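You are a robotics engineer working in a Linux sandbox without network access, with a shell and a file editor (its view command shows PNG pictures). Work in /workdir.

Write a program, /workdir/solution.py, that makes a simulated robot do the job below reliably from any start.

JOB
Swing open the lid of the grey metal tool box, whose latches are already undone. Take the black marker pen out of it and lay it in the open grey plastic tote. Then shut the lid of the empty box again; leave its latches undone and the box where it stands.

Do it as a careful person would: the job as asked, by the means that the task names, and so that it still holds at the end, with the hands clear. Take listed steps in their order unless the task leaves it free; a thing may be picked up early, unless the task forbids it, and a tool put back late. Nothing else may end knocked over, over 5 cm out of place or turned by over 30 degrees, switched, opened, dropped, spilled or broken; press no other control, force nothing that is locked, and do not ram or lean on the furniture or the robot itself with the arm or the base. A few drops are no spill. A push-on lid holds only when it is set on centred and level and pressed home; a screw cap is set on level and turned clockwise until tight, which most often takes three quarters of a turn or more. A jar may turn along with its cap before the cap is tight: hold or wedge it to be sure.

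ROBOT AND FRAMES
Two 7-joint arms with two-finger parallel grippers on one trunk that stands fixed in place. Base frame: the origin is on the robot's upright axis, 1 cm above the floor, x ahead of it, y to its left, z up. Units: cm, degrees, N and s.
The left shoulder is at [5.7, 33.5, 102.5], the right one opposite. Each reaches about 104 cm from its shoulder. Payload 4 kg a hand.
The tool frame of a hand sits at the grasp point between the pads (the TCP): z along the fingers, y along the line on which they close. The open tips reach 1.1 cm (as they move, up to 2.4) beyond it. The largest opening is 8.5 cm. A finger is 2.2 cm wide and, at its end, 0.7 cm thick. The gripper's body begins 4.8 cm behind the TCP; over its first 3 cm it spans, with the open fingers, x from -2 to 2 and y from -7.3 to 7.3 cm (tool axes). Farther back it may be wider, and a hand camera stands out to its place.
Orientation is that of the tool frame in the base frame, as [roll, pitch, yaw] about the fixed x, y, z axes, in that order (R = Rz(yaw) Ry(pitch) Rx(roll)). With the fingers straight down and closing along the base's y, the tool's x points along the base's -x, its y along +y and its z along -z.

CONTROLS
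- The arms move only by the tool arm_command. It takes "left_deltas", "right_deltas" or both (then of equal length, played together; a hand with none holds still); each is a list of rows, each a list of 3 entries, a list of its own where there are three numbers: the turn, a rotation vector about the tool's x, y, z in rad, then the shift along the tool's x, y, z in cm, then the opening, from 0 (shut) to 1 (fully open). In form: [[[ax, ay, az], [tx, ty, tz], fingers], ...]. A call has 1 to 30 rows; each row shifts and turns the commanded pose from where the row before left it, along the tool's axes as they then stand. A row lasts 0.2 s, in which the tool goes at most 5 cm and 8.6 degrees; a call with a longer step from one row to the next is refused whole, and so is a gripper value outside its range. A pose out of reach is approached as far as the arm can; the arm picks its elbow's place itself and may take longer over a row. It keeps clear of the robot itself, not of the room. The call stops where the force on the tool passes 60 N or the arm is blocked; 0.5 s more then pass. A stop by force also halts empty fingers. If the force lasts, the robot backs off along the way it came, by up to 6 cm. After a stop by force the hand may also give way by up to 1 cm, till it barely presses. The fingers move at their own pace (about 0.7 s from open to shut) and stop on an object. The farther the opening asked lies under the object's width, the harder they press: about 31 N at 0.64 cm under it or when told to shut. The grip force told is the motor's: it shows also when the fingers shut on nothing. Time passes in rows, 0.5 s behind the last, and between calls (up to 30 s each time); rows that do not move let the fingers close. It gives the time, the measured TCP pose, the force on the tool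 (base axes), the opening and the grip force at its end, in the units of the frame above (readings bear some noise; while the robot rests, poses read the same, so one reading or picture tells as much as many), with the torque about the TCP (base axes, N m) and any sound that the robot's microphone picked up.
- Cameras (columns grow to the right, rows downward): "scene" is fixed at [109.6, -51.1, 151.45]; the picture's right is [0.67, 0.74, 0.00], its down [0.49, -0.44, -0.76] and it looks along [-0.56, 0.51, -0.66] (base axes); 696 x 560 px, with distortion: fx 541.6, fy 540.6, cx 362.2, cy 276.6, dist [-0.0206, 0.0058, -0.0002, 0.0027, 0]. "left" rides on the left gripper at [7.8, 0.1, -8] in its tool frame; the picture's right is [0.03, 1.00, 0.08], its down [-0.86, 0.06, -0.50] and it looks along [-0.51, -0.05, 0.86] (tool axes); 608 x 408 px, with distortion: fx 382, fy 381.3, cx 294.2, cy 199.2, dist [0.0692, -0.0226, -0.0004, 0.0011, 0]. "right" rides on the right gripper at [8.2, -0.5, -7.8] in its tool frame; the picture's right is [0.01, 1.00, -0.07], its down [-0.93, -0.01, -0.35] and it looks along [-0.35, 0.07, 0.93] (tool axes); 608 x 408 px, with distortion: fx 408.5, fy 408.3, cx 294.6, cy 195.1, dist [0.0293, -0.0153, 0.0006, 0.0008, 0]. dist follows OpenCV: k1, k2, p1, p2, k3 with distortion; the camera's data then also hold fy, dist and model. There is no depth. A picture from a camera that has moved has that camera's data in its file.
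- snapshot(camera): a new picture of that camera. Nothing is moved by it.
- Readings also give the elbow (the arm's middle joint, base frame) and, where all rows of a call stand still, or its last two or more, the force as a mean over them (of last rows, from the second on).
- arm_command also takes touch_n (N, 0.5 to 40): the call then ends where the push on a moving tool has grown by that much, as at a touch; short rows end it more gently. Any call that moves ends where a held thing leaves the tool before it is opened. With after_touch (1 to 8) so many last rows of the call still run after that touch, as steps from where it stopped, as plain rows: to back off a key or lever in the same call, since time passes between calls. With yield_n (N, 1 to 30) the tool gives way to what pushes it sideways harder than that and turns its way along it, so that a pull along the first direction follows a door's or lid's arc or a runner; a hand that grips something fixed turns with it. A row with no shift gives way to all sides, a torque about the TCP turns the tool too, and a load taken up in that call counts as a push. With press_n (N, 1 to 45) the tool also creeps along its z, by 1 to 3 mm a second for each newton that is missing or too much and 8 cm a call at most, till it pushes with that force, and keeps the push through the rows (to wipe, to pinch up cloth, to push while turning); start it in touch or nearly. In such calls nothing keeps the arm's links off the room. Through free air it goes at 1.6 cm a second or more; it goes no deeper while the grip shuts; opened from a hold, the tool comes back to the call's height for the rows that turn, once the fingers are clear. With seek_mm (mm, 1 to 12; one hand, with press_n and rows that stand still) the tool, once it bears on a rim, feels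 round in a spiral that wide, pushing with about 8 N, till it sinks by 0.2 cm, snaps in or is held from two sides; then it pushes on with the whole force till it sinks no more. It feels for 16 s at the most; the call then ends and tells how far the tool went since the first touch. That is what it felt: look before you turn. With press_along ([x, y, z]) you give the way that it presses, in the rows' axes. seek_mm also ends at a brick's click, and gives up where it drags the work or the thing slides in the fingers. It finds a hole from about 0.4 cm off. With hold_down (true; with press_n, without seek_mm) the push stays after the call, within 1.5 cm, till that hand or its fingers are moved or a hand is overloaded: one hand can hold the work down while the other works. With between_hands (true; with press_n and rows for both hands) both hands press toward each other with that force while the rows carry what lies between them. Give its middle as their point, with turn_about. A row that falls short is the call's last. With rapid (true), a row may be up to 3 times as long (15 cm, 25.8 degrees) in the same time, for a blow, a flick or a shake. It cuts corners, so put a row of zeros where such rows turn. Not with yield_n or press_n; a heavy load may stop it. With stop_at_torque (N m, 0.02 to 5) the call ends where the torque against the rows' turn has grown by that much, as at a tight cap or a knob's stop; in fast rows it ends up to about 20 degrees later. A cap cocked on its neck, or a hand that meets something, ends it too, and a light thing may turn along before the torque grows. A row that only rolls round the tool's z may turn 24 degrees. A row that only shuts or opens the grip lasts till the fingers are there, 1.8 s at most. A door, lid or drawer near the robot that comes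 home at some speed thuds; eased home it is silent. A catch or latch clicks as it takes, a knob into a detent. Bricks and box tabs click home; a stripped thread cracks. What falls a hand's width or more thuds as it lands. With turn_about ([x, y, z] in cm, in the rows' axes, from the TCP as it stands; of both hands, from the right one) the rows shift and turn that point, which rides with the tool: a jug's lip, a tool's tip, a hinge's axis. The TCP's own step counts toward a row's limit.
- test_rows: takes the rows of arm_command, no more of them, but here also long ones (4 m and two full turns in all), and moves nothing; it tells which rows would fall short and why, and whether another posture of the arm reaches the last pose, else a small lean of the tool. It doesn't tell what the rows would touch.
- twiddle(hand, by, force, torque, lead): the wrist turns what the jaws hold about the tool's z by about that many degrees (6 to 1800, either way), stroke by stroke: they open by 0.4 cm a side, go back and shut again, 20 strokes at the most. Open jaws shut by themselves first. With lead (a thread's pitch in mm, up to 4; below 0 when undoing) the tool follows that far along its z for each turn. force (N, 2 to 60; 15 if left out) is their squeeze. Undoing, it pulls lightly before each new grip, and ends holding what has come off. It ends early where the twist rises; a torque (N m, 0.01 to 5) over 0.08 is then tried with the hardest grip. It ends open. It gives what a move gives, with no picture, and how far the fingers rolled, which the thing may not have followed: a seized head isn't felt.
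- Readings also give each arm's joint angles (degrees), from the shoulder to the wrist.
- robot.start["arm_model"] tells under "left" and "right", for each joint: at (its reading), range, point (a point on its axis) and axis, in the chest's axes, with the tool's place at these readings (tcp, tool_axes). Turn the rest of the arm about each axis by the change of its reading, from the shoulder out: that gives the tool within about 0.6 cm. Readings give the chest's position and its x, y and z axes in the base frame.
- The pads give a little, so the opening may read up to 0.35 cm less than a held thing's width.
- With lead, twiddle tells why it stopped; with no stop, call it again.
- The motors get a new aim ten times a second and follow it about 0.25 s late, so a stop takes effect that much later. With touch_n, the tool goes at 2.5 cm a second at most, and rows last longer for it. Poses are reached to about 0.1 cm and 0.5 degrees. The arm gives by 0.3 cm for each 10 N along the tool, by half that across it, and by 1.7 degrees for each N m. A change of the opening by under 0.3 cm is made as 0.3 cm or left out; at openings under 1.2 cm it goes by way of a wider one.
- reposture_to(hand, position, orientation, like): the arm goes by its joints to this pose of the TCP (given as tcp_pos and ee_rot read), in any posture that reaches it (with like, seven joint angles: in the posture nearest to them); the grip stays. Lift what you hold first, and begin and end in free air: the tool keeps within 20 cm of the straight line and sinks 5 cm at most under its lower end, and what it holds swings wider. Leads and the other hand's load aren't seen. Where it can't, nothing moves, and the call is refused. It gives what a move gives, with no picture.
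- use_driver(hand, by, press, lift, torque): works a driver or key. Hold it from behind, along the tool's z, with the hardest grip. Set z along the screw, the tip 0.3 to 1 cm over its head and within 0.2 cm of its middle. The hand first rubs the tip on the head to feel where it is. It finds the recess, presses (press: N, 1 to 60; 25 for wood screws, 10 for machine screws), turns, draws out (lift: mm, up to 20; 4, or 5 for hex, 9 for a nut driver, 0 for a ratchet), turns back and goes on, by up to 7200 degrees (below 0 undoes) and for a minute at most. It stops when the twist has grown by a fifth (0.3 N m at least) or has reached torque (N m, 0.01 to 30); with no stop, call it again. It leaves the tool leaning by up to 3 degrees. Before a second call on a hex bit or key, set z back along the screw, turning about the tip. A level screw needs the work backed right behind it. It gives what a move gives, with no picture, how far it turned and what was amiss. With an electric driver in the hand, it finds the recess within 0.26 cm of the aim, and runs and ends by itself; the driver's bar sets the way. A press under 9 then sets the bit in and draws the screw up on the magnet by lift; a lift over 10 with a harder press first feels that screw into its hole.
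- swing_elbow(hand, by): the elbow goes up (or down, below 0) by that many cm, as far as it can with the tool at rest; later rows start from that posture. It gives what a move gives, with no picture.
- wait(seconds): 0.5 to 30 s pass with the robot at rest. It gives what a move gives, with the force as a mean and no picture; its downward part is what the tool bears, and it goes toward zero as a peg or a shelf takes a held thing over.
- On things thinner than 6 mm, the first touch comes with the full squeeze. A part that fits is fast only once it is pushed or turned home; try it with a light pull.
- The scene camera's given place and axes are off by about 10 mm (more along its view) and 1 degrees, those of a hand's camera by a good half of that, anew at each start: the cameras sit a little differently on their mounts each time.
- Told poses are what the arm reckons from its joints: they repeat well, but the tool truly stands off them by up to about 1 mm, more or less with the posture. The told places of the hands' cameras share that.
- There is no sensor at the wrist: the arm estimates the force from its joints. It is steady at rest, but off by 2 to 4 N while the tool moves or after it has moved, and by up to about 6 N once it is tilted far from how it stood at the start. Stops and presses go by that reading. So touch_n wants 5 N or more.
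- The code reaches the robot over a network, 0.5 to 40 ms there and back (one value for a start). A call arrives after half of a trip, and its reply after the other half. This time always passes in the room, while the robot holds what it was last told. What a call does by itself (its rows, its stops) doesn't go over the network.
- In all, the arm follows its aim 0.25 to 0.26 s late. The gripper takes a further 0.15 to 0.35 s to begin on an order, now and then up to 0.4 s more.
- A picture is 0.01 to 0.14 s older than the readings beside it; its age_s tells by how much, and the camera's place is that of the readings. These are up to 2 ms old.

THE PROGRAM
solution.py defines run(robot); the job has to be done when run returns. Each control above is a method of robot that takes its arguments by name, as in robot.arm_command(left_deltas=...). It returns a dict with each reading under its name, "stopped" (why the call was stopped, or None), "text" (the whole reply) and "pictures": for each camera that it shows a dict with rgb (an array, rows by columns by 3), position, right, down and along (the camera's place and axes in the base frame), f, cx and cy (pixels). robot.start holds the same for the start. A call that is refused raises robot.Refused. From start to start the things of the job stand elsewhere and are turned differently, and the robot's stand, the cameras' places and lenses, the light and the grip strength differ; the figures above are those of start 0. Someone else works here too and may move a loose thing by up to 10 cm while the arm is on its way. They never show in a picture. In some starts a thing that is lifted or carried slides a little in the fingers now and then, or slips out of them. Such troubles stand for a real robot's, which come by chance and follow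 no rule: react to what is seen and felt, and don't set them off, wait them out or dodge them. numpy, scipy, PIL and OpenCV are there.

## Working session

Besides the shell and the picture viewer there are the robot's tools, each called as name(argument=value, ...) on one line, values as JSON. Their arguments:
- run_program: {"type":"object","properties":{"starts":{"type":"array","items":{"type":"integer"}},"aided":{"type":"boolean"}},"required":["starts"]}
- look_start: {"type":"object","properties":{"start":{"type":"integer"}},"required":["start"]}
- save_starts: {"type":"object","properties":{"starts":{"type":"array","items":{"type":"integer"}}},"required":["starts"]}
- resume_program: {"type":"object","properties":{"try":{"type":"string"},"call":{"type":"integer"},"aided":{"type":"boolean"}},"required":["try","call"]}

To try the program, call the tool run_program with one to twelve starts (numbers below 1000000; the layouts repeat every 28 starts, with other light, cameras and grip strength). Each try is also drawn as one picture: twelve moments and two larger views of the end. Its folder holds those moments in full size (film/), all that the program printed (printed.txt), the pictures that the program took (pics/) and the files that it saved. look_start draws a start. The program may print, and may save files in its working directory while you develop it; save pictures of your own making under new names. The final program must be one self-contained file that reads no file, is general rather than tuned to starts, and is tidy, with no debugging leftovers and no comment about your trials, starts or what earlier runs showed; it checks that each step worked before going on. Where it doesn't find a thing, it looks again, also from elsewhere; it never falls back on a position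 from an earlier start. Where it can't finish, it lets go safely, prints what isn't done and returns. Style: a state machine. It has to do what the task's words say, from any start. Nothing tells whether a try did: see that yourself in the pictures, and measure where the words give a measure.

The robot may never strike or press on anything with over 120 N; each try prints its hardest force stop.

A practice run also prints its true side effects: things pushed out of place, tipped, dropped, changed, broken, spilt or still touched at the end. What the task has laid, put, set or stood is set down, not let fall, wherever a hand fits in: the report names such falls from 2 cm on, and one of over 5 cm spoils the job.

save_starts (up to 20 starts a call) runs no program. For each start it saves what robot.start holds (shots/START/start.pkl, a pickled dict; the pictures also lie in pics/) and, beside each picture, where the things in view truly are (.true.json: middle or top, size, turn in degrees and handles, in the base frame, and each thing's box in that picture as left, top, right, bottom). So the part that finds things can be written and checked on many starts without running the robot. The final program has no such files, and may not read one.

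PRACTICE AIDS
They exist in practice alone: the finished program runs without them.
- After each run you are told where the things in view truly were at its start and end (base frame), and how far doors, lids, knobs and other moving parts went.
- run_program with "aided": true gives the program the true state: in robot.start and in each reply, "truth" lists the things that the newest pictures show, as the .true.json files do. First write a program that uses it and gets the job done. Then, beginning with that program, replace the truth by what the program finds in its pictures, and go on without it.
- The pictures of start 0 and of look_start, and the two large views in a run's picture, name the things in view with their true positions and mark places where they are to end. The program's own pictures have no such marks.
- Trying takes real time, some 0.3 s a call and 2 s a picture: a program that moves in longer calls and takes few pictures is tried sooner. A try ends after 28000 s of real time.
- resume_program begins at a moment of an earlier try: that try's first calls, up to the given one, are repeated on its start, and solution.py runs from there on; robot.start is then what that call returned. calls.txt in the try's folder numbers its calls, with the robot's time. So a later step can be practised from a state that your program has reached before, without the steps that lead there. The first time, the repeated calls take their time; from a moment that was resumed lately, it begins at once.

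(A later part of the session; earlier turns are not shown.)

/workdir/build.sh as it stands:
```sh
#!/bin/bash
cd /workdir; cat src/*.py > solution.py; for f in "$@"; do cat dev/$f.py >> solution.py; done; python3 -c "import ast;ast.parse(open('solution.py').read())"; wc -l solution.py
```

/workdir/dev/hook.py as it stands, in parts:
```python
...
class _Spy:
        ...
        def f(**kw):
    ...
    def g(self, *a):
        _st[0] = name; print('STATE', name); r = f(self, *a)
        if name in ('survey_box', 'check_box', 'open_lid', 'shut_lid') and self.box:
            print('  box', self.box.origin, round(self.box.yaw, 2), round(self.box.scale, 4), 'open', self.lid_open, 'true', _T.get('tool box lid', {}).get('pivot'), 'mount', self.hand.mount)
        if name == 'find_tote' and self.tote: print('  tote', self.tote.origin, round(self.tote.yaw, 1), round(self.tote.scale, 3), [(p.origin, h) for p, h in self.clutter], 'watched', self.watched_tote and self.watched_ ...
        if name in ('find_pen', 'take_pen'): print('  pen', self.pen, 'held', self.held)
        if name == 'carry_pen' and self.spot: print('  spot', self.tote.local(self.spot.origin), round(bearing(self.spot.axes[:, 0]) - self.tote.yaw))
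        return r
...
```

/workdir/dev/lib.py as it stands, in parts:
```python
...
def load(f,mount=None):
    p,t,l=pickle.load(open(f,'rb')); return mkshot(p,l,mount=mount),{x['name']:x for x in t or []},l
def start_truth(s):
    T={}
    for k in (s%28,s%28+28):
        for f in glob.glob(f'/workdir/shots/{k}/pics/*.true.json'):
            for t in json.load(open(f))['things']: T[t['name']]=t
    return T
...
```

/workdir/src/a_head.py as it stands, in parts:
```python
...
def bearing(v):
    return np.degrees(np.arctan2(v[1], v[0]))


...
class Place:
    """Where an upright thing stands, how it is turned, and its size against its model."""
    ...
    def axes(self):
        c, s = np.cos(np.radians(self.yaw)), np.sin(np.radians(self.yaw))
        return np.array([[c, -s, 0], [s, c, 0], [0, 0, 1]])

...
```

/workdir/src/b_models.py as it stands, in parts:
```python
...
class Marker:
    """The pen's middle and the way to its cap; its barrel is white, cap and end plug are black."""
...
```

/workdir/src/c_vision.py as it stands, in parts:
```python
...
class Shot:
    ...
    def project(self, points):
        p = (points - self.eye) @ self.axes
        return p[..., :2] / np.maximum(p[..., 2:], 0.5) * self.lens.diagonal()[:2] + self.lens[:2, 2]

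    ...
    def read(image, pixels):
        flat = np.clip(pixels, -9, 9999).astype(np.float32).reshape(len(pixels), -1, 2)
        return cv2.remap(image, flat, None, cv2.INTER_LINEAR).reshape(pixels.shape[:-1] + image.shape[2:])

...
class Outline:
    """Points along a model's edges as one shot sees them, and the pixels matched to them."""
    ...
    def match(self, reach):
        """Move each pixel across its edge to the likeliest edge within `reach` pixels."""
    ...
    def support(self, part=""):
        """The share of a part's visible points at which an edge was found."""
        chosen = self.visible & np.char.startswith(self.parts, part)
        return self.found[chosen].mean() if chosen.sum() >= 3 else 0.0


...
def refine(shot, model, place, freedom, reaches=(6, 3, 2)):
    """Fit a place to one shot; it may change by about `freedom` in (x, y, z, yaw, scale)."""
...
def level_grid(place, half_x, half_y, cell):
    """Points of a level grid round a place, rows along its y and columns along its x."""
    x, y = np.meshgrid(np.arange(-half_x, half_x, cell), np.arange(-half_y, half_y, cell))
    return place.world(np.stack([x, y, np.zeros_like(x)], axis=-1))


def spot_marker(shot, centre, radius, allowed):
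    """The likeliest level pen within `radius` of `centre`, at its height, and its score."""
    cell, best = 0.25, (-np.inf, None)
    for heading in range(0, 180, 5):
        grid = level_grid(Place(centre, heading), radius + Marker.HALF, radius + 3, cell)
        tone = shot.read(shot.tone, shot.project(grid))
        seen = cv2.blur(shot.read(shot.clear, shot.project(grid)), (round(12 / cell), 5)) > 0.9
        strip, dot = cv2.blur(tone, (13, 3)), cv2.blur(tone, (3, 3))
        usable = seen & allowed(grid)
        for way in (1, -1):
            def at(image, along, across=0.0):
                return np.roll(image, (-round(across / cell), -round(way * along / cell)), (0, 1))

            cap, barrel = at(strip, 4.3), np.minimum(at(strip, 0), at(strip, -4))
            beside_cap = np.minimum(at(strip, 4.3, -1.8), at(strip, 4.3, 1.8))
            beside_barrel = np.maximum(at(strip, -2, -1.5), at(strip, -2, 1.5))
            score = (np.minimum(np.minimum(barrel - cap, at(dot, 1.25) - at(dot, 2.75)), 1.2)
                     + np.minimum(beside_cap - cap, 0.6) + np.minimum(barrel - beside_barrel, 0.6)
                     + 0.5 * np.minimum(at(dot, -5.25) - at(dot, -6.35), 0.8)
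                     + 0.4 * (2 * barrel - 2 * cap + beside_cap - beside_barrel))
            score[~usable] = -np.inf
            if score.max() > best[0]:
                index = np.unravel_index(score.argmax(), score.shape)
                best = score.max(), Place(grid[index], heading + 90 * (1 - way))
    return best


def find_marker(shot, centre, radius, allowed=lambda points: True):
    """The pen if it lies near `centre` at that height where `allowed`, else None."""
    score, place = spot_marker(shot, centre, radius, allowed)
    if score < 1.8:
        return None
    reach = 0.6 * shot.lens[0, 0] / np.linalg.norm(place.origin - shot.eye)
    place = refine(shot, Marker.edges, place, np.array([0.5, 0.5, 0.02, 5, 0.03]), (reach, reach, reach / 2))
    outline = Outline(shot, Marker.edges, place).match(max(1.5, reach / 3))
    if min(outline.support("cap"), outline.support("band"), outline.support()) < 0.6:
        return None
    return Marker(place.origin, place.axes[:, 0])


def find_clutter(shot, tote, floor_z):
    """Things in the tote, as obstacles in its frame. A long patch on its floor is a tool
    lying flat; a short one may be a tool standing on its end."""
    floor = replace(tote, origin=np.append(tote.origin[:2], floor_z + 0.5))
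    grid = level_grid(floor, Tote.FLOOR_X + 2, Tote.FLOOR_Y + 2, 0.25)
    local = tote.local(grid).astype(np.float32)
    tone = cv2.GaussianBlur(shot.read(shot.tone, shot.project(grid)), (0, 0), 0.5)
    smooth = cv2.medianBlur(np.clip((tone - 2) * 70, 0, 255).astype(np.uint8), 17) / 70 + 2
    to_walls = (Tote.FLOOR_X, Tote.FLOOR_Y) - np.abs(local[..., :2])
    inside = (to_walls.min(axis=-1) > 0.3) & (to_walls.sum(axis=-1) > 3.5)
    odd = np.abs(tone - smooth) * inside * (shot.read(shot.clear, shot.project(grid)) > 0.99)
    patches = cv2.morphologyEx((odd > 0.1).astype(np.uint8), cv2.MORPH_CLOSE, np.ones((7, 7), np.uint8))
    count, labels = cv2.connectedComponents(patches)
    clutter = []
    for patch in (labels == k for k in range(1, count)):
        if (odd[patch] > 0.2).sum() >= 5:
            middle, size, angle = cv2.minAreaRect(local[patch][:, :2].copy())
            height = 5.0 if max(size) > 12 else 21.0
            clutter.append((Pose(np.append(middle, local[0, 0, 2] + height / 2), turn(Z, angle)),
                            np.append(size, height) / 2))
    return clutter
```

```bash
cd /workdir && cat src/f_job.py dev/hook.py dev/lib.py
```

```text
# ------------------------------------------------------------------------------- the job

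BENCH_HEIGHT = 76.0
BOX_LOOKOUTS = ((57, 22), (55, 38), (55, 4), (64, 22), (48, 22))
TOTE_LOOKOUTS = ((58, -16), (52, -24), (62, -6))
BOX_VIEWS = (((-19, 10, 36), -2, 55), ((-20, -10, 36), 2, -75), ((-25, 0, 33), 0, 0))
NUDGED = np.array([0.5, 0.5, 0.03, 0.3, 0.0005])
MAX_VISITS = 8


def is_box(outline):
    return outline.support() > 0.72 and min(outline.support("lid"), max(
        outline.support("handle"), outline.support("rim"))) > 0.6


def is_tote(outline):
    return outline.visible.mean() > 0.5 and outline.support() > 0.65


class Job:
    """The state machine: each state is a method that returns the next one."""

    def __init__(self, robot):
        self.robot = robot
        self.hand, self.watcher = Arm(robot, "left"), Arm(robot, "right")
        self.box = self.tote = self.watched_tote = self.pen = self.held = self.spot = None
        self.clutter = []
        self.lid_open = self.pen_laid = False

    def run(self):
        state, visits = self.stand_aside, Counter()
        while state:
            visits[state] += 1
            if visits[state] > MAX_VISITS * (3 if state == self.check_box else 1):
                state = self.give_up
            try:
                state = state()
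            except self.robot.Refused as refusal:
                print(f"{state.__name__}: {refusal}")
                state = None if state == self.give_up else self.give_up
        self.report()

    def report(self):
        undone = [text for text, done in (("the marker pen isn't laid in the tote", self.pen_laid),
                                          ("the lid isn't shut", not self.lid_open)) if not done]
        print("Not done: " + "; ".join(undone) if undone else "Done: the pen is in the tote, the lid is shut.")

    # What is known of the scene

    @property
    def bench_z(self):
        return self.box.world(Box.FOOT * Z)[2]

    @property
    def tote_floor_z(self):
        return self.bench_z + Tote.FLOOR

    @property
    def carry_height(self):
        return max(self.box.origin[2], self.tote.origin[2]) + 6.5

    @property
    def obstacles(self):
        return open_box_obstacles(self.box) + tote_obstacles(self.tote, self.clutter)

    def in_box(self, points, margin=-0.8):
        p = self.box.local(points)
        return (p[..., 0] > Box.FRONT - margin) & (p[..., 0] < Box.BACK + margin) & (
            np.abs(p[..., 1]) < Box.HALF + margin)

    def in_tote(self, points, margin=-2.2):
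        return (np.abs(self.tote.local(points)[..., :2]) < (Tote.HALF_X + margin, Tote.HALF_Y + margin)).all(-1)

    def holds_pen(self):
        return PEN_WIDTH[0] < self.hand.opening < PEN_WIDTH[1] and "left the tool" not in self.hand.reply["text"]

    # Looking

    def look(self, eye, at, heading):
        if not self.held:
            self.hand.opening_asked = MAX_OPENING
        self.hand.travel(self.hand.viewing(np.array(eye, float), at, heading))
        return self.hand.shoot(self.held)

    def look_into_box(self, aside=0.0):
        return self.look(self.box.world((-12, aside, 42)), self.box.world((-7, aside, Box.FLOOR)), self.box.yaw)

    def look_into_tote(self, aside=0.0):
        return self.look(self.tote.world((-2, 3 + aside, 38)), self.tote.world((-2, aside, -Tote.HEIGHT)),
                         self.tote.yaw - 15)

    def sight_box(self, shot, near, span, yaw_span, scales, freedom):
        """Find the box, shut or open, in a shot and note its state; gives its outline or None."""
        fits = [(*search(shot, model, near, span, yaw_span, scales, freedom), is_open)
                for model, is_open in ((Box.shut_edges, False), (Box.open_edges, True))]
        fits = [fit for fit in fits if is_box(fit[1])]
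        if not fits:
            return None
        self.box, outline, self.lid_open = max(fits, key=lambda fit: fit[1].support())
        return outline

    def sight_lip(self):
        """Poise the hand before the lip and fit the box again; gives the outline, or None if it moved."""
        model, angle = (Box.open_edges, Box.OPEN) if self.lid_open else (Box.shut_edges, 0)
        self.hand.opening_asked = MAX_OPENING
        if not self.hand.travel(lip_pose(self.hand, self.box, angle).drawn_back(4.5)):
            return None
        shot = self.hand.shoot()
        place = refine(shot, model, self.box, NUDGED, (9, 5, 3))
        outline = Outline(shot, model, place).match(3)
        if outline.support("lip") < 0.6 or outline.support("lip end") < 0.45 or outline.support("lid") < 0.5:
            return None
        self.box = place
        return outline

    def watch_tote(self):
        """The tote's place as the other hand's camera sees it, or None."""
        place, outline = search(self.watcher.shoot(), Tote.edges, self.tote, 13, 21, [self.tote.scale],
                                np.array([3, 3, 0.02, 5, 0.02]))
        return place if outline.support() > 0.5 else None

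    def pen_in_box(self, shot):
        centre = self.box.world(((Box.FRONT + Box.BACK) / 2, 0, Box.FLOOR)) + Marker.RADIUS * Z
        return find_marker(shot, centre, 23, self.in_box)

    def pen_in_tote(self, shot):
        return find_marker(shot, np.append(self.tote.origin[:2], self.tote_floor_z + Marker.RADIUS), 20, self.in_tote)

    # States

    def stand_aside(self):
        """The right arm makes room and keeps its camera on the right half of the bench."""
        self.watcher.travel(self.watcher.viewing(np.array([34.0, -42, 131]), (62, -22, BENCH_HEIGHT + 10), 100))
        return self.find_box

    def find_box(self):
        for x, y in BOX_LOOKOUTS:
            shot = self.look((x, y, BENCH_HEIGHT + 59), (x + 2, y, BENCH_HEIGHT), 0)
            near = Place(np.array([x + 13, y, BENCH_HEIGHT - Box.FOOT]))
            if self.sight_box(shot, near, 22, 36, np.arange(0.86, 1.15, 0.04), UNKNOWN):
                return self.survey_box
        return self.give_up

    def survey_box(self):
        """View the box from several sides, for its exact place and the camera's mount error."""
        model, outlines = Box.open_edges if self.lid_open else Box.shut_edges, []
        for eye, aside, heading in BOX_VIEWS:
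            shot = self.look(self.box.world(eye), self.box.world((-14, aside, Box.TOP)), self.box.yaw + heading)
            place, outline = search(shot, model, self.box, 4, 3, self.box.scale * np.array([0.97, 1, 1.03]), UNKNOWN)
            if not is_box(outline):
                return self.find_box
            outlines.append(outline)
        pads = find_pads([outline.shot for outline in outlines])
        self.box, self.hand.mount, strain = calibrate(outlines, pads, self.box)
        close_up = strain < 4 and self.sight_lip()
        if not close_up:
            return self.find_box
        self.box, self.hand.mount, strain = calibrate(outlines + [close_up], pads, self.box)
        return self.next_step() if strain < 4 else self.find_box

    def check_box(self):
        for aside in (0, 7, -7):
            if self.sight_box(self.look_into_box(aside), self.box, 12, 24, [self.box.scale], SLIDING):
                return self.next_step()
        return self.find_box

    def next_step(self):
        if self.pen_laid:
            return self.shut_lid if self.lid_open else None
        return self.find_tote if self.lid_open else self.open_lid

    def open_lid(self):
        self.swing_lid(0, Box.OPEN - 6, Box.OPEN - 0.7)
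        return self.check_box

    def shut_lid(self):
        self.swing_lid(Box.OPEN, 6, -1.5)
        return self.check_box

    def swing_lid(self, start, ease_from, end):
        """Pinch the lip, lead the lid along its arc, ease it onto its stop and let go."""
        if not self.sight_lip():
            return
        hand, width = self.hand, 2 * Box.LIP_HALF * self.box.scale
        shares = (1 - np.cos(np.linspace(0, np.pi, 30))) / 2
        arc = [lip_pose(hand, self.box, start + share * (ease_from - start)) for share in shares]
        last = [lip_pose(hand, self.box, angle) for angle in np.linspace(ease_from, end, 14)[1:]]
        if not hand.can_follow(arc[::2] + last[-1:]):
            hand.travel(hand.aim.drawn_back(6).shifted(10 * Z))
            hand.reposture(hand.aim)
            return
        if hand.move(arc[:1], 1.0) and abs(hand.grip(width - 1.0) - width) < 0.35 and hand.move(arc):
            hand.move(last, touch_n=8)
        hand.grip(MAX_OPENING)
        hand.move([hand.aim.drawn_back(5)], 2.0)

    def find_tote(self):
        scales = [self.tote.scale] if self.tote else np.arange(0.88, 1.13, 0.03)
        freedom = SLIDING if self.tote else np.array([3, 3, 0.3, 5, 0.05])
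        for x, y in TOTE_LOOKOUTS:
            near = self.tote or Place(np.array([x + 4, y - 4, self.bench_z + Tote.HEIGHT]))
            shot = self.look((x, y, self.bench_z + 53), (x + 3, y - 5, self.bench_z), -15)
            place, outline = search(shot, Tote.edges, near, 20, 36, scales, freedom)
            if not is_tote(outline):
                continue
            self.tote = place
            shot = self.look_into_tote()
            self.tote = refine(shot, Tote.edges, place, freedom)
            if is_tote(Outline(shot, Tote.edges, self.tote).match(2)):
                self.clutter = find_clutter(shot, self.tote, self.tote_floor_z) + (self.clutter if self.held else [])
                self.watched_tote = self.watch_tote()
                return self.carry_pen if self.held else self.find_pen
        return self.give_up

    def find_pen(self):
        for aside in (0, 8, -8):
            shot = self.look_into_box(aside)
            if not (self.sight_box(shot, self.box, 12, 24, [self.box.scale], SLIDING) and self.lid_open):
                return self.check_box
            self.pen = self.pen_in_box(shot) or self.pen_in_tote(self.look_into_tote(aside))
            if self.pen:
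                return self.take_pen
        return self.give_up

    def take_pen(self):
        hand, height = self.hand, self.carry_height
        pitch = best_pitch(hand, self.tote, self.tote_floor_z, self.obstacles, height)
        grasp = plan_grasp(hand, self.pen, self.obstacles, height, pitch)
        if not grasp:
            return self.give_up
        pose, hand.opening_asked = grasp
        if not hand.travel(pose.at_height(height + 5)):
            return self.find_pen
        for stop in (height + 5, pose.origin[2] + 5):
            pen = hand.move([pose.at_height(stop)], 3.0) and find_marker(hand.shoot(), self.pen.middle, 4)
            swivel = pen and wrap(bearing(pen.axis) - bearing(self.pen.axis))
            if not pen or np.linalg.norm(pen.middle - self.pen.middle) > 1.0 or abs(swivel) > 8:
                self.rise()
                return self.find_pen
            spin = turn(Z, swivel)
            pose, self.pen = Pose(pen.middle + spin @ (pose.origin - self.pen.middle), spin @ pose.axes), pen
        if hand.move([pose.shifted(1.5 * Z)], 1.5):
            hand.move([pose], 0.3, touch_n=8)
            hand.grip(0)
        if not self.holds_pen():
            hand.grip(RELEASE_OPENING)
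            self.rise()
            return self.find_pen
        self.held = Marker(hand.pose.local(self.pen.middle), self.pen.axis @ hand.pose.axes)
        self.rise()
        return self.carry_pen

    def rise(self, extra=0.0):
        return self.hand.move([self.hand.aim.at_height(max(self.carry_height + extra, self.hand.aim.origin[2]))], 3.0)

    def carry_pen(self):
        if not self.holds_pen():
            return self.lost_pen
        _, self.spot = plan_laying(self.hand, self.held, self.tote, self.tote_floor_z, self.obstacles, self.carry_height)
        if not self.spot:
            return self.give_up
        arrived = self.hand.travel(self.spot.at_height(self.carry_height))
        if not self.holds_pen():
            return self.lost_pen
        now = self.watch_tote()
        if self.watched_tote and (not now or now.apart(self.watched_tote, 15) > 1.2):
            return self.find_tote
        return self.lay_pen if arrived else self.carry_pen

    def lay_pen(self):
        hand = self.hand
        if hand.move([self.spot.shifted(1.8 * Z)], 3.0):
            hand.move([self.spot.shifted(0.25 * Z)], 0.15, touch_n=6)
        if not self.holds_pen():
            return self.lost_pen
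        if hand.pose.origin[2] > self.spot.origin[2] + 2:
            self.rise()
            return self.find_tote
        hand.grip(RELEASE_OPENING)
        self.held = None
        self.rise()
        return self.check_pen

    def lost_pen(self):
        print("The pen has slipped out of the fingers.")
        self.held = None
        self.hand.grip(RELEASE_OPENING)
        self.rise()
        return self.find_pen

    def check_pen(self):
        self.pen_laid = any(self.pen_in_tote(self.look_into_tote(aside)) for aside in (0, 6, -6))
        return self.check_box

    def give_up(self):
        return None


def run(robot):
    Job(robot).run()


# ---- dev hook
import pickle, functools
np.set_printoptions(precision=2, suppress=True, linewidth=170)
_T = {}; _n = [0]; _st = ['']
def _truth(r, tag):
    for t in r.get('truth') or []:
        k = t['name']
        if k in ('marker pen', 'grey tote', 'tool box', 'adjustable spanner') and k in _T:
            o = _T[k]
            if np.linalg.norm(np.subtract(t['centre'], o['centre'])) > 0.18 or abs(t['yaw'] - o['yaw']) > 1.5:
                print('      TRUTH', k, o['centre'], o['yaw'], '->', t['centre'], t['yaw'], t['foot_top_z'])
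        _T[k] = t
_shoot = Arm.shoot
def shoot(self, held=None):
    s = _shoot(self, held); _n[0] += 1
    pickle.dump((s.picture, list(_T.values()), {**{k: v for k, v in self.reply.items() if k != 'pictures'}, 'mount': self.mount, 'side': self.side}),
                open(f'p{_n[0]:02d}_{_st[0]}_{self.side[0]}.pkl', 'wb'))
    print('    shot', _n[0], self.side)
    return s
Arm.shoot = shoot
class _Spy:
    def __init__(s, r): s.r = r; s.start = r.start; s.Refused = r.Refused; _truth(r.start, '')
    def __getattr__(s, k):
        def f(**kw):
            r = getattr(s.r, k)(**kw)
            if k == 'test_rows':
                if 'short' in r['text']: print('    test:', r['text'][:200])
            elif k in ('arm_command', 'reposture_to'):
                h = kw.get('hand') or ('left' if 'left_deltas' in kw else 'right')
                lid = [t['now'] for t in r.get('truth') or [] if t['name'] == 'tool box lid']
                print('   ', k[:3], h[0], r['t'], r[h + '_tcp_pos'], 'F', r[h + '_wrist_force'], 'w', r[h + '_gripper_width'],
                      'q', [round(x) for x in r[h + '_joint angles']], *lid, r['stopped'] or '', *[f'{a}:{v}' for a, v in r.items() if 'sound' in a or 'heard' in a or 'out of reach' in a])
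            _truth(r, k)
            return r
        return f
def _wrap(name):
    f = getattr(Job, name)
    @functools.wraps(f)
    def g(self, *a):
        _st[0] = name; print('STATE', name); r = f(self, *a)
        if name in ('survey_box', 'check_box', 'open_lid', 'shut_lid') and self.box:
            print('  box', self.box.origin, round(self.box.yaw, 2), round(self.box.scale, 4), 'open', self.lid_open, 'true', _T.get('tool box lid', {}).get('pivot'), 'mount', self.hand.mount)
        if name == 'find_tote' and self.tote: print('  tote', self.tote.origin, round(self.tote.yaw, 1), round(self.tote.scale, 3), [(p.origin, h) for p, h in self.clutter], 'watched', self.watched_tote and self.watched_tote.origin)
        if name in ('find_pen', 'take_pen'): print('  pen', self.pen, 'held', self.held)
        if name == 'carry_pen' and self.spot: print('  spot', self.tote.local(self.spot.origin), round(bearing(self.spot.axes[:, 0]) - self.tote.yaw))
        return r
    setattr(Job, name, g)
for _k in 'stand_aside find_box survey_box check_box open_lid shut_lid find_tote find_pen take_pen carry_pen lay_pen lost_pen check_pen give_up free_pen put_back final_check'.split():
    if hasattr(Job, _k): _wrap(_k)
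def run(robot):
    try: Job(_Spy(robot)).run()
    finally: print(' ' * 1500 + '.')
import pickle,glob,json,sys,time
exec(''.join(open(f).read() for f in sorted(glob.glob('/workdir/src/*.py'))))
np.set_printoptions(precision=2,suppress=True,linewidth=170)
def mkshot(p,l,h='left',mount=None):
    R=Rotation.from_euler('xyz',l[h+'_ee_rot'],degrees=True).as_matrix()
    return Shot(p,mount,Pose(np.array(l[h+'_tcp_pos']),R),[corners(b) for b in finger_blocks(l[h+'_gripper_width'],0.7 if mount is None else 0.15)])
def load(f,mount=None):
    p,t,l=pickle.load(open(f,'rb')); return mkshot(p,l,mount=mount),{x['name']:x for x in t or []},l
def start_truth(s):
    T={}
    for k in (s%28,s%28+28):
        for f in glob.glob(f'/workdir/shots/{k}/pics/*.true.json'):
            for t in json.load(open(f))['things']: T[t['name']]=t
    return T
def true_box(T,T0=None):
    L=T['tool box lid']; T0=T0 or T
    d=np.array(T0['left tool box latch']['pivot'])-T0['right tool box latch']['pivot']
    s=T0['tool box']['size'][1]/40 if 'tool box' in T0 else np.linalg.norm(d)/22.56
    return Place(np.array(L['pivot']),np.degrees(np.arctan2(-d[0],d[1])),s)
def draw(outs,txt=''):
    im=np.clip(outs[0].shot.rgb[...,::-1]*(0.9+0.4*outs[0].shot.clear[...,None]),0,255).astype(np.uint8).copy()
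    for o in outs:
        for p,f,v in zip(o.pixels,o.found,o.visible):
            if v: cv2.circle(im,tuple(np.rint(p*16).astype(int)),24,(0,255,0) if f else (0,0,255),-1,cv2.LINE_AA,4)
    cv2.putText(im,txt,(4,18),0,0.6,(0,255,255),2); return im
def sheet(ims,nc=3,sc=1,out='/workdir/dev/v.png'):
    ims=[cv2.resize(i,None,fx=sc,fy=sc,interpolation=cv2.INTER_AREA) for i in ims]
    while len(ims)%nc: ims.append(ims[0]*0)
    cv2.imwrite(out,np.vstack([np.hstack(ims[i:i+nc]) for i in range(0,len(ims),nc)]))
def err(p,q): return np.r_[p.origin-q.origin,p.yaw-q.yaw,100*(p.scale-q.scale)]
```

```bash
cd /workdir && cat dev/t1.py dev/t2.py dev/mont.py; ls runs; ls runs/006_start7 | head -50; nproc; free -g
```

```text
exec(open('/workdir/dev/lib.py').read())
ims=[]
for d in sys.argv[1:]:
    s=int(d.split('start')[1]); tb=true_box(start_truth(s))
    S={n:load(f'{d}/{n}.pkl')[0] for n in['v0','v1','v2','v3','v4']}
    t=time.time()
    p,o=search(S['v1'],Box.shut_edges,Place(np.array([70,22,88.])),22,30,np.arange(.86,1.15,.04),UNKNOWN)
    outs=[o]
    for n in['v0','v2','v3']:
        q,o=search(S[n],Box.shut_edges,p,12,3,[p.scale*k for k in(.97,1,1.03)],UNKNOWN); outs.append(o)
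    pads=find_pads([o.shot for o in outs]); ims.append(draw([pads],f'{pads.support():.2f}')[200:])
    p,m,e=calibrate(outs,pads,p); print(d,'joint',err(p,tb),m,e,time.time()-t)
    S['v4'].correct(m); q=refine(S['v4'],Box.shut_edges,p,SLIDING); print('  v4',err(q,tb))
    outs.append(Outline(S['v4'],Box.shut_edges,q).match(3))
    p,m,e=calibrate(outs,pads,p); print('  joint',err(p,tb),m,e)
    r=pads.misfit(pads.shot.hand)*pads.sign[pads.found]; print({k:r[pads.parts[pads.found]==k].mean().round(2).item() for k in set(pads.parts.tolist())},[o.misfit(p).std().round(2).item() for o in outs])
sheet(ims,3,1)
exec(open('/workdir/dev/lib.py').read())
ims=[]
M={'10':[-0.43,0.01,0.06,-0.16,-0.34,-0.03],'7':[0.29,0.39,-0.04,0.52,-0.21,-0.56],'9':[0.38,-0.24,0.23,0.39,0.45,-0.31]}
for k,m in M.items():
    d=f'runs/006_start{k}'; m=np.array(m)
    for n in['t1','t2']:
        s,T,l=load(f'{d}/{n}.pkl',m); t=T['grey tote']; tt=Place(np.array(t['centre'][:2]+[t['foot_top_z'][1]]),wrap(t['yaw']+90,180),t['size'][0]/35.5)
        t0=time.time()
        p,o=search(s,Tote.edges,Place(np.array([62,-20,t['foot_top_z'][0]+Tote.HEIGHT])),20,30,np.arange(.88,1.13,.03),np.array([3,3,.3,5,.05]))
        r=o.misfit(p); c=find_clutter(s,p,t['foot_top_z'][0]+.35)
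        print(n,err(p,tt),o.support(),r.std(),time.time()-t0); im=draw([o])
        for x,y,h in [(a*Tote.FLOOR_X,b*Tote.FLOOR_Y,0) for a in(-1,1) for b in(-1,1)]:
            w=p.world([x,y,0]); w[2]=t['foot_top_z'][0]+.35+.5*(h>0); cv2.circle(im,tuple(s.project(w).astype(int)),2,(255,0,0) if h>6 else (255,255,0),-1)
        ims.append(im)
    for n in['o2','m1','m2','m8','t2','o3']:
        s,T2,l=load(f'{d}/{n}.pkl',m); mk=T2.get('marker pen'); t0=time.time()
        c=np.append(s.eye[:2],t['foot_top_z'][0]+1.3); al=lambda g:np.ones(g.shape[:2],bool)
        sc=spot_marker(s,c,25,al); f=find_marker(s,c,25,al)
        print('  ',n,round(sc[0],2),f and mk and (f.middle-mk['centre'],round(np.degrees(np.arctan2(f.axis[1],f.axis[0]))-mk['yaw'],1)),round(time.time()-t0,1))
sheet(ims,3,0.9)
import sys,pickle,cv2,numpy as np
out=sys.argv[1]; nc=int(sys.argv[2]); sc=float(sys.argv[3]); ims=[]
for f in sys.argv[4:]:
    im=pickle.load(open(f,'rb'))[0]['rgb'][...,::-1] if f.endswith('pkl') else cv2.imread(f)
    k=min(608/im.shape[1],408/im.shape[0])*sc; im=cv2.resize(im,None,fx=k,fy=k,interpolation=cv2.INTER_AREA if k<1 else cv2.INTER_CUBIC)
    c=np.zeros((int(408*sc)+1,int(608*sc)+1,3),np.uint8); c[:im.shape[0],:im.shape[1]]=im
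    cv2.putText(c,f.replace('runs/','').replace('pics/','')[-34:],(4,14),0,0.45,(0,255,255),1); ims.append(c)
while len(ims)%nc: ims.append(ims[0]*0)
cv2.imwrite(out,np.vstack([np.hstack(ims[i:i+nc]) for i in range(0,len(ims),nc)]))
003_start0
004_start0
005_start1
005_start2
005_start3
005_start4
005_start5
005_start6
006_start10
006_start7
006_start9
007_start10
calls.txt
e1.pkl
film
film.png
h0.pkl
h1.pkl
h2.pkl
h3.pkl
m1.pkl
m2.pkl
m3.pkl
m4.pkl
m5.pkl
m6.pkl
m7.pkl
m8.pkl
o1.pkl
o2.pkl
o3.pkl
o4.pkl
o5.pkl
pics
printed.txt
r1.pkl
r2.pkl
s2.pkl
solution.py
t1.pkl
t2.pkl
v0.pkl
v1.pkl
v2.pkl
v3.pkl
v4.pkl
v5.pkl
2
               total        used        free      shared  buff/cache   available
Mem:               3           0           3           0           0           3
Swap:              0           0           0
```

View /workdir/start0/pics/000_scene.png

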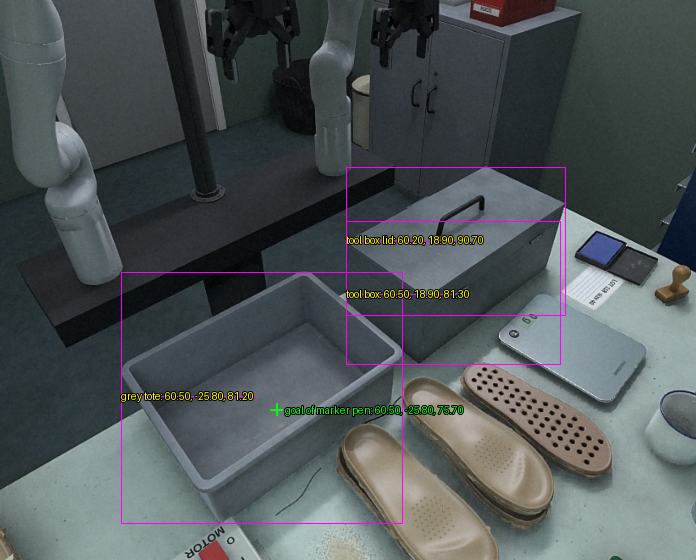

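```bash
cd /workdir && python3 - <<'EOF'
import re
s=open('src/c_vision.py').read()
a=s.index('def spot_marker'); b=s.index('def find_clutter')
new='''def spot_marker(shot, centre, radius, allowed):
    """The likeliest places of a level pen within `radius` of `centre`, at its height, best first."""
    cell, guesses = 0.25, []
    for heading in range(0, 180, 5):
        grid = level_grid(Place(centre, heading), radius + Marker.HALF, radius + 3, cell)
        pixels = shot.project(grid)
        tone = shot.read(shot.tone, pixels)
        usable = (cv2.blur(shot.read(shot.clear, pixels), (round(12 / cell), 5)) > 0.9) & allowed(grid)
        strip, dot = cv2.blur(tone, (13, 3)), cv2.blur(tone, (3, 3))
        for way in (1, -1):
            def at(image, along, across=0.0):
                return np.roll(image, (-round(across / cell), -round(way * along / cell)), (0, 1))

            cap, barrel = at(strip, 4.3), np.minimum(at(strip, 0), at(strip, -4))
            beside_cap = np.minimum(at(strip, 4.3, -1.8), at(strip, 4.3, 1.8))
            beside_barrel = np.maximum(at(strip, -2, -1.5), at(strip, -2, 1.5))
            contrasts = ((np.minimum(barrel - cap, at(dot, 1.25) - at(dot, 2.75)), 1.4),
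                         (beside_cap - cap, 0.6), (barrel - beside_barrel, 0.6),
                         ((at(dot, -5.25) - at(dot, -6.35)) / 2, 0.4))
            score = sum(np.minimum(contrast, most * np.tanh(contrast / most)) for contrast, most in contrasts)
            score[~usable] = -np.inf
            index = np.unravel_index(score.argmax(), score.shape)
            guesses.append((score[index], Place(grid[index], heading + 90 * (1 - way))))
    return [guess for guess in sorted(guesses, key=lambda guess: -guess[0])[:8] if guess[0] > 1.3]


def find_marker(shot, centre, radius, allowed=lambda points: True):
    """The pen if it lies near `centre` at that height where `allowed`, else None."""
    best = (0, None)
    for score, place in spot_marker(shot, centre, radius, allowed):
        reach = 0.6 * shot.lens[0, 0] / np.linalg.norm(place.origin - shot.eye)
        place = refine(shot, Marker.edges, place, np.array([0.5, 0.5, 0.02, 5, 0.03]), (reach, reach, reach / 2))
        outline = Outline(shot, Marker.edges, place).match(max(1.5, reach / 3))
        if min(outline.support("cap"), outline.support("band"), outline.support()) >= 0.5:
            best = max(best, (score + 2 * outline.support(), Marker(place.origin, place.axes[:, 0])),
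                       key=lambda guess: guess[0])
    return best[1]


'''
open('src/c_vision.py','w').write(s[:a]+new+s[b:])
EOF
cat > dev/t3.py <<'EOF'
exec(open('/workdir/dev/lib.py').read())
M={'10':[-0.43,0.01,0.06,-0.16,-0.34,-0.03],'7':[0.29,0.39,-0.04,0.52,-0.21,-0.56],'9':[0.38,-0.24,0.23,0.39,0.45,-0.31]}
for k,m in M.items():
    d=f'runs/006_start{k}'; m=np.array(m); t=start_truth(int(k))['grey tote']
    for n in['o2','m1','m2','m8','t2','o3','t1','v0','v1','v2']:
        s,T2,l=load(f'{d}/{n}.pkl',m); mk=T2.get('marker pen'); t0=time.time()
        c=np.append(s.eye[:2],t['foot_top_z'][0]+1.3); al=lambda g:np.ones(g.shape[:2],bool)
        sc=spot_marker(s,c,25,al); f=find_marker(s,c,25,al)
        sup=''
        if f:
            pl=Place(f.middle,bearing(f.axis)); o=Outline(s,Marker.edges,pl).match(2); sup=[round(float(o.support(p)),2) for p in('cap','barrel','band')]
        print('  ',k,n,[round(float(x[0]),2) for x in sc[:4]],bool(mk),bool(f),f and mk and (f.middle-mk['centre'],round(float(np.degrees(np.arctan2(f.axis[1],f.axis[0]))-mk['yaw']),1)),sup,round(time.time()-t0,1))
EOF
python3 dev/t3.py
```

```text
   10 o2 [2.45, 2.31, 2.22, 2.2] True True (array([ 0.  ,  0.05, -0.  ]), -0.1) [1.0, 1.0, 1.0] 0.4
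   10 m1 [2.41, 2.22, 2.19, 2.06] True True (array([ 0.1 , -0.06, -0.  ]), -0.3) [1.0, 1.0, 1.0] 0.4
   10 m2 [2.37, 2.23, 2.19, 2.14] True True (array([ 0.13,  0.17, -0.  ]), -0.7) [1.0, 1.0, 1.0] 0.5
   10 m8 [2.42, 2.37, 2.29, 1.77] True True (array([ 0.05,  0.03, -0.  ]), -0.4) [1.0, 1.0, 1.0] 0.4
   10 t2 [2.45, 2.4, 2.19, 1.84] True True (array([ 0.18,  0.14, -0.  ]), -0.7) [1.0, 1.0, 1.0] 0.4
   10 o3 [2.27, 2.23, 2.05, 1.99] True True (array([ 4.25, 68.47, -0.  ]), 68.9) [0.88, 0.42, 0.5] 0.4
   10 t1 [1.98, 1.97, 1.96, 1.93] False False None  0.3
   10 v0 [1.86, 1.81, 1.81, 1.8] False False None  0.4
   10 v1 [1.99, 1.97, 1.97, 1.97] False False None  0.4
   10 v2 [1.97, 1.95, 1.89, 1.87] False False None  0.4
   7 o2 [2.32, 2.27, 2.24, 2.2] True True (array([ 0.2 ,  0.08, -0.  ]), 0.2) [0.62, 1.0, 1.0] 0.4
   7 m1 [2.34, 2.17, 2.16, 1.92] True True (array([ 0.11, -0.02, -0.  ]), 0.5) [1.0, 1.0, 1.0] 0.4
   7 m2 [2.04, 1.91, 1.86, 1.74] True True (array([0.1 , 0.07, 0.  ]), 0.2) [1.0, 1.0, 0.5] 0.4
   7 m8 [2.31, 2.27, 2.14, 1.94] True True (array([ 0.01,  0.02, -0.1 ]), -0.2) [1.0, 1.0, 1.0] 0.4
   7 t2 [2.39, 2.25, 2.01, 1.98] True True (array([ 0.16,  0.11, -0.1 ]), -0.3) [1.0, 1.0, 1.0] 0.4
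   7 o3 [2.27, 2.2, 1.78, 1.77] True True (array([-3.83, 68.23, -0.1 ]), -15.7) [0.69, 0.54, 0.5] 0.4
   7 t1 [1.88, 1.87, 1.85, 1.83] False True None [0.94, 0.46, 0.62] 0.4
   7 v0 [1.77, 1.75, 1.75, 1.73] False False None  0.4
   7 v1 [2.02, 2.02, 1.98, 1.76] False False None  0.4
   7 v2 [1.86, 1.84, 1.83, 1.82] False False None  0.4
   9 o2 [2.35, 2.24, 2.12, 2.05] True True (array([ 0.28,  0.41, -0.  ]), 0.9) [1.0, 1.0, 1.0] 0.4
   9 m1 [2.39, 2.2, 2.08, 1.99] True True (array([ 0.2,  0.1, -0. ]), 0.1) [1.0, 1.0, 1.0] 0.4
   9 m2 [2.31, 2.13, 2.02, 1.98] True True (array([0.21, 0.28, 0.  ]), 0.2) [1.0, 1.0, 0.5] 0.4
   9 m8 [2.28, 2.27, 2.23, 2.13] True True (array([0.38, 0.16, 0.1 ]), -0.7) [0.81, 1.0, 1.0] 0.4
   9 t2 [2.36, 2.27, 2.2, 1.86] True True (array([0.59, 0.18, 0.1 ]), -0.7) [1.0, 1.0, 1.0] 0.3
   9 o3 [2.09, 2.08, 2.03, 1.96] True False None  0.4
   9 t1 [1.86, 1.85, 1.83, 1.82] False True None [0.56, 0.42, 1.0] 0.4
   9 v0 [1.8, 1.78, 1.76, 1.73] False False None  0.3
   9 v1 [2.23, 2.19, 2.03, 1.99] False False None  0.3
   9 v2 [1.95, 1.9, 1.87, 1.82] False True None [1.0, 0.42, 0.75] 0.4
```

```bash
cd /workdir && python3 - <<'EOF'
s=open('src/c_vision.py').read()
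s=s.replace('''        if min(outline.support("cap"), outline.support("band"), outline.support()) >= 0.5:''','''        if outline.support("barrel") > 0.7 and min(outline.support("cap"), outline.support("band")) >= 0.5:''')
open('src/c_vision.py','w').write(s)
EOF
./build.sh hook
```

```text
1110 solution.py
```

run_program(starts=[0,1], aided=true)

```text
start 0: the program ran to its end; ended at 216 s after 169 calls; force stops 0; side effects: none; picture: runs/008_start0/film.png
truly, at the start (base frame, cm): tool box lid middle [60.2, 18.9, 90.7], turned to -0.0 degrees (shut 0.0, open 105.0); grey tote middle [60.5, -25.8, 81.2], turned -91.0 degrees; left tool box latch middle [49.9, 27.7, 84.7], turned to 80.0 degrees (shut 0.0, open 80.0); right tool box latch middle [50.0, 5.2, 84.7], turned to 80.0 degrees (shut 0.0, open 80.0); tool box middle [60.5, 18.9, 81.3], turned -180.0 degrees
truly, at the end (base frame, cm): tool box lid middle [78.0, 18.9, 96.1], turned to 105.0 degrees (shut 0.0, open 105.0); marker pen middle [60.9, -24.3, 76.3], turned -61.0 degrees; grey tote middle [60.5, -25.8, 81.2], turned -91.0 degrees; left tool box latch middle [51.8, 27.8, 84.7], turned to 80.0 degrees (shut 0.0, open 80.0); right tool box latch middle [51.8, 5.3, 84.7], turned to 80.0 degrees (shut 0.0, open 80.0); tool box middle [62.3, 18.9, 81.3], turned -180.0 degrees
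truly, parts that move: tool box lid turns from 0 (shut) to 105 (open) degrees: -0 at the start, -0 to 105 on the way, 105 at the end; left tool box latch turns from 0 (shut) to 80 (open) degrees: 80 at the start, 80 to 80 on the way, 80 at the end; right tool box latch turns from 0 (shut) to 80 (open) degrees: 80 at the start, 80 to 80 on the way, 80 at the end; bench scale tare button slides from 0 (shut) to 2 (open) mm: -0 at the start, -0 to -0 on the way, -0 at the end; motor switch turns from 8 (shut) to -8 (open) degrees: 8 at the start, 8 to 8 on the way, 8 at the end
 q [-156, -47, -135, 36, -33, 77, 1] 105.0 
    shot 35 left
  box [72.91 18.95 86.5 ] -0.14 1.0224 open True true [72.1, 18.9, 87.3] mount [-0.4  -0.64  0.16  0.26 -0.17  0.15]
STATE check_box
    arm l 205.5 [58.95, 18.58, 118.29] F [1.6, -1.1, -1.0] w 8.47 q [-123, -12, -128, 83, -11, 54, -1] 105.0 
    shot 36 left
  box [72.91 18.91 86.5 ] -0.12 1.0225 open True true [72.1, 18.9, 87.3] mount [-0.4  -0.64  0.16  0.26 -0.17  0.15]
STATE shut_lid
    arm l 210.6 [78.58, 18.84, 111.63] F [0.9, -1.6, -0.5] w 8.47 q [-157, -46, -142, 36, -27, 76, 0] 105.0 
    shot 37 left
  box [72.91 18.91 86.5 ] -0.12 1.0225 open True true [72.1, 18.9, 87.3] mount [-0.4  -0.64  0.16  0.26 -0.17  0.15]
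STATE check_box
    arm l 214.9 [59.01, 18.53, 118.3] F [2.2, -1.1, -0.1] w 8.47 q [-126, -11, -132, 83, -10, 54, -2] 105.0 
    shot 38 left
  box [72.89 18.93 86.5 ] -0.11 1.0225 open True true [72.1, 18.9, 87.3] mount [-0.4  -0.64  0.16  0.26 -0.17  0.15]
STATE give_up
Not done: the lid isn't shut
                                                                                                                                                                                                                                                                                                                                                                                                                                                                                                                                                                                                                                                                                                                                                                                                                                                                                                                                                                                                                                                                                                                                                                                                                                                                                                                                                                                                                                                                                                                                                            .

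start 1: the program ran to its end; ended at 187 s after 172 calls; force stops 0; side effects: none; picture: runs/008_start1/film.png
truly, at the start (base frame, cm): tool box lid middle [63.3, 21.6, 92.1], turned to -0.0 degrees (shut 0.0, open 105.0); grey tote middle [63.0, -22.5, 82.0], turned -92.0 degrees; left tool box latch middle [52.9, 31.2, 85.8], turned to 80.0 degrees (shut 0.0, open 80.0); right tool box latch middle [52.1, 7.7, 85.8], turned to 80.0 degrees (shut 0.0, open 80.0); tool box middle [63.6, 21.6, 82.3], turned 178.0 degrees
truly, at the end (base frame, cm): tool box lid middle [81.4, 20.6, 97.8], turned to 105.0 degrees (shut 0.0, open 105.0); marker pen middle [62.7, -19.3, 77.0], turned -62.0 degrees; grey tote middle [63.0, -22.5, 82.0], turned -92.0 degrees; left tool box latch middle [54.6, 31.2, 85.8], turned to 80.0 degrees (shut 0.0, open 80.0); right tool box latch middle [53.4, 7.7, 85.8], turned to 80.0 degrees (shut 0.0, open 80.0); tool box middle [65.1, 21.4, 82.3], turned 177.0 degrees
truly, parts that move: tool box lid turns from 0 (shut) to 105 (open) degrees: -0 at the start, -0 to 105 on the way, 105 at the end; left tool box latch turns from 0 (shut) to 80 (open) degrees: 80 at the start, 80 to 80 on the way, 80 at the end; right tool box latch turns from 0 (shut) to 80 (open) degrees: 80 at the start, 80 to 80 on the way, 80 at the end; bench scale tare button slides from 0 (shut) to 2 (open) mm: -0 at the start, -0 to -0 on the way, -0 at the end; motor switch turns from 8 (shut) to -8 (open) degrees: 8 at the start, 8 to 8 on the way, 8 at the end; lamp switch turns from 8 (shut) to -8 (open) degrees: -8 at the start, -8 to -8 on the way, -8 at the end
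2] -3.42 1.0666 open True true [75.3, 20.9, 88.6] mount [-0.34  0.24  0.29 -0.01  0.43 -0.16]
STATE shut_lid
    test: left hand would fall short: row 7 (row 7: joint 4 at its end (1 is at the shoulder); short by 2.0 cm and 0.0 degrees; another posture of the arm reaches the last pose)
    arm l 181.8 [81.94, 20.51, 113.36] F [-0.9, -0.3, 1.6] w 8.49 q [8, 44, -9, 35, 12, 68, -11] 105.0 
    shot 33 left
  box [76.18 20.84 87.92] -3.42 1.0666 open True true [75.3, 20.9, 88.6] mount [-0.34  0.24  0.29 -0.01  0.43 -0.16]
STATE check_box
    test: left hand would fall short: row 1 (row 1: joint 4 at its end (1 is at the shoulder); short by 2.1 cm and 0.0 degrees; another posture of the arm reaches the last pose)
    arm l 186.0 [59.42, 21.31, 121.97] F [0.6, 0.7, 0.3] w 8.49 q [2, 14, -15, 65, 6, 74, -10] 105.0 
    shot 34 left
  box [76.15 20.86 87.92] -3.42 1.0666 open True true [75.3, 20.9, 88.6] mount [-0.34  0.24  0.29 -0.01  0.43 -0.16]
STATE give_up
Not done: the lid isn't shut
                                                                                                                                                                                                                                                                                                                                                                                                                                                                                                                                                                                                                                                                                                                                                                                                                                                                                                                                                                                                                                                                                                                                                                                                                                                                                                                                                                                                                                                          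                                                                                                  .
```

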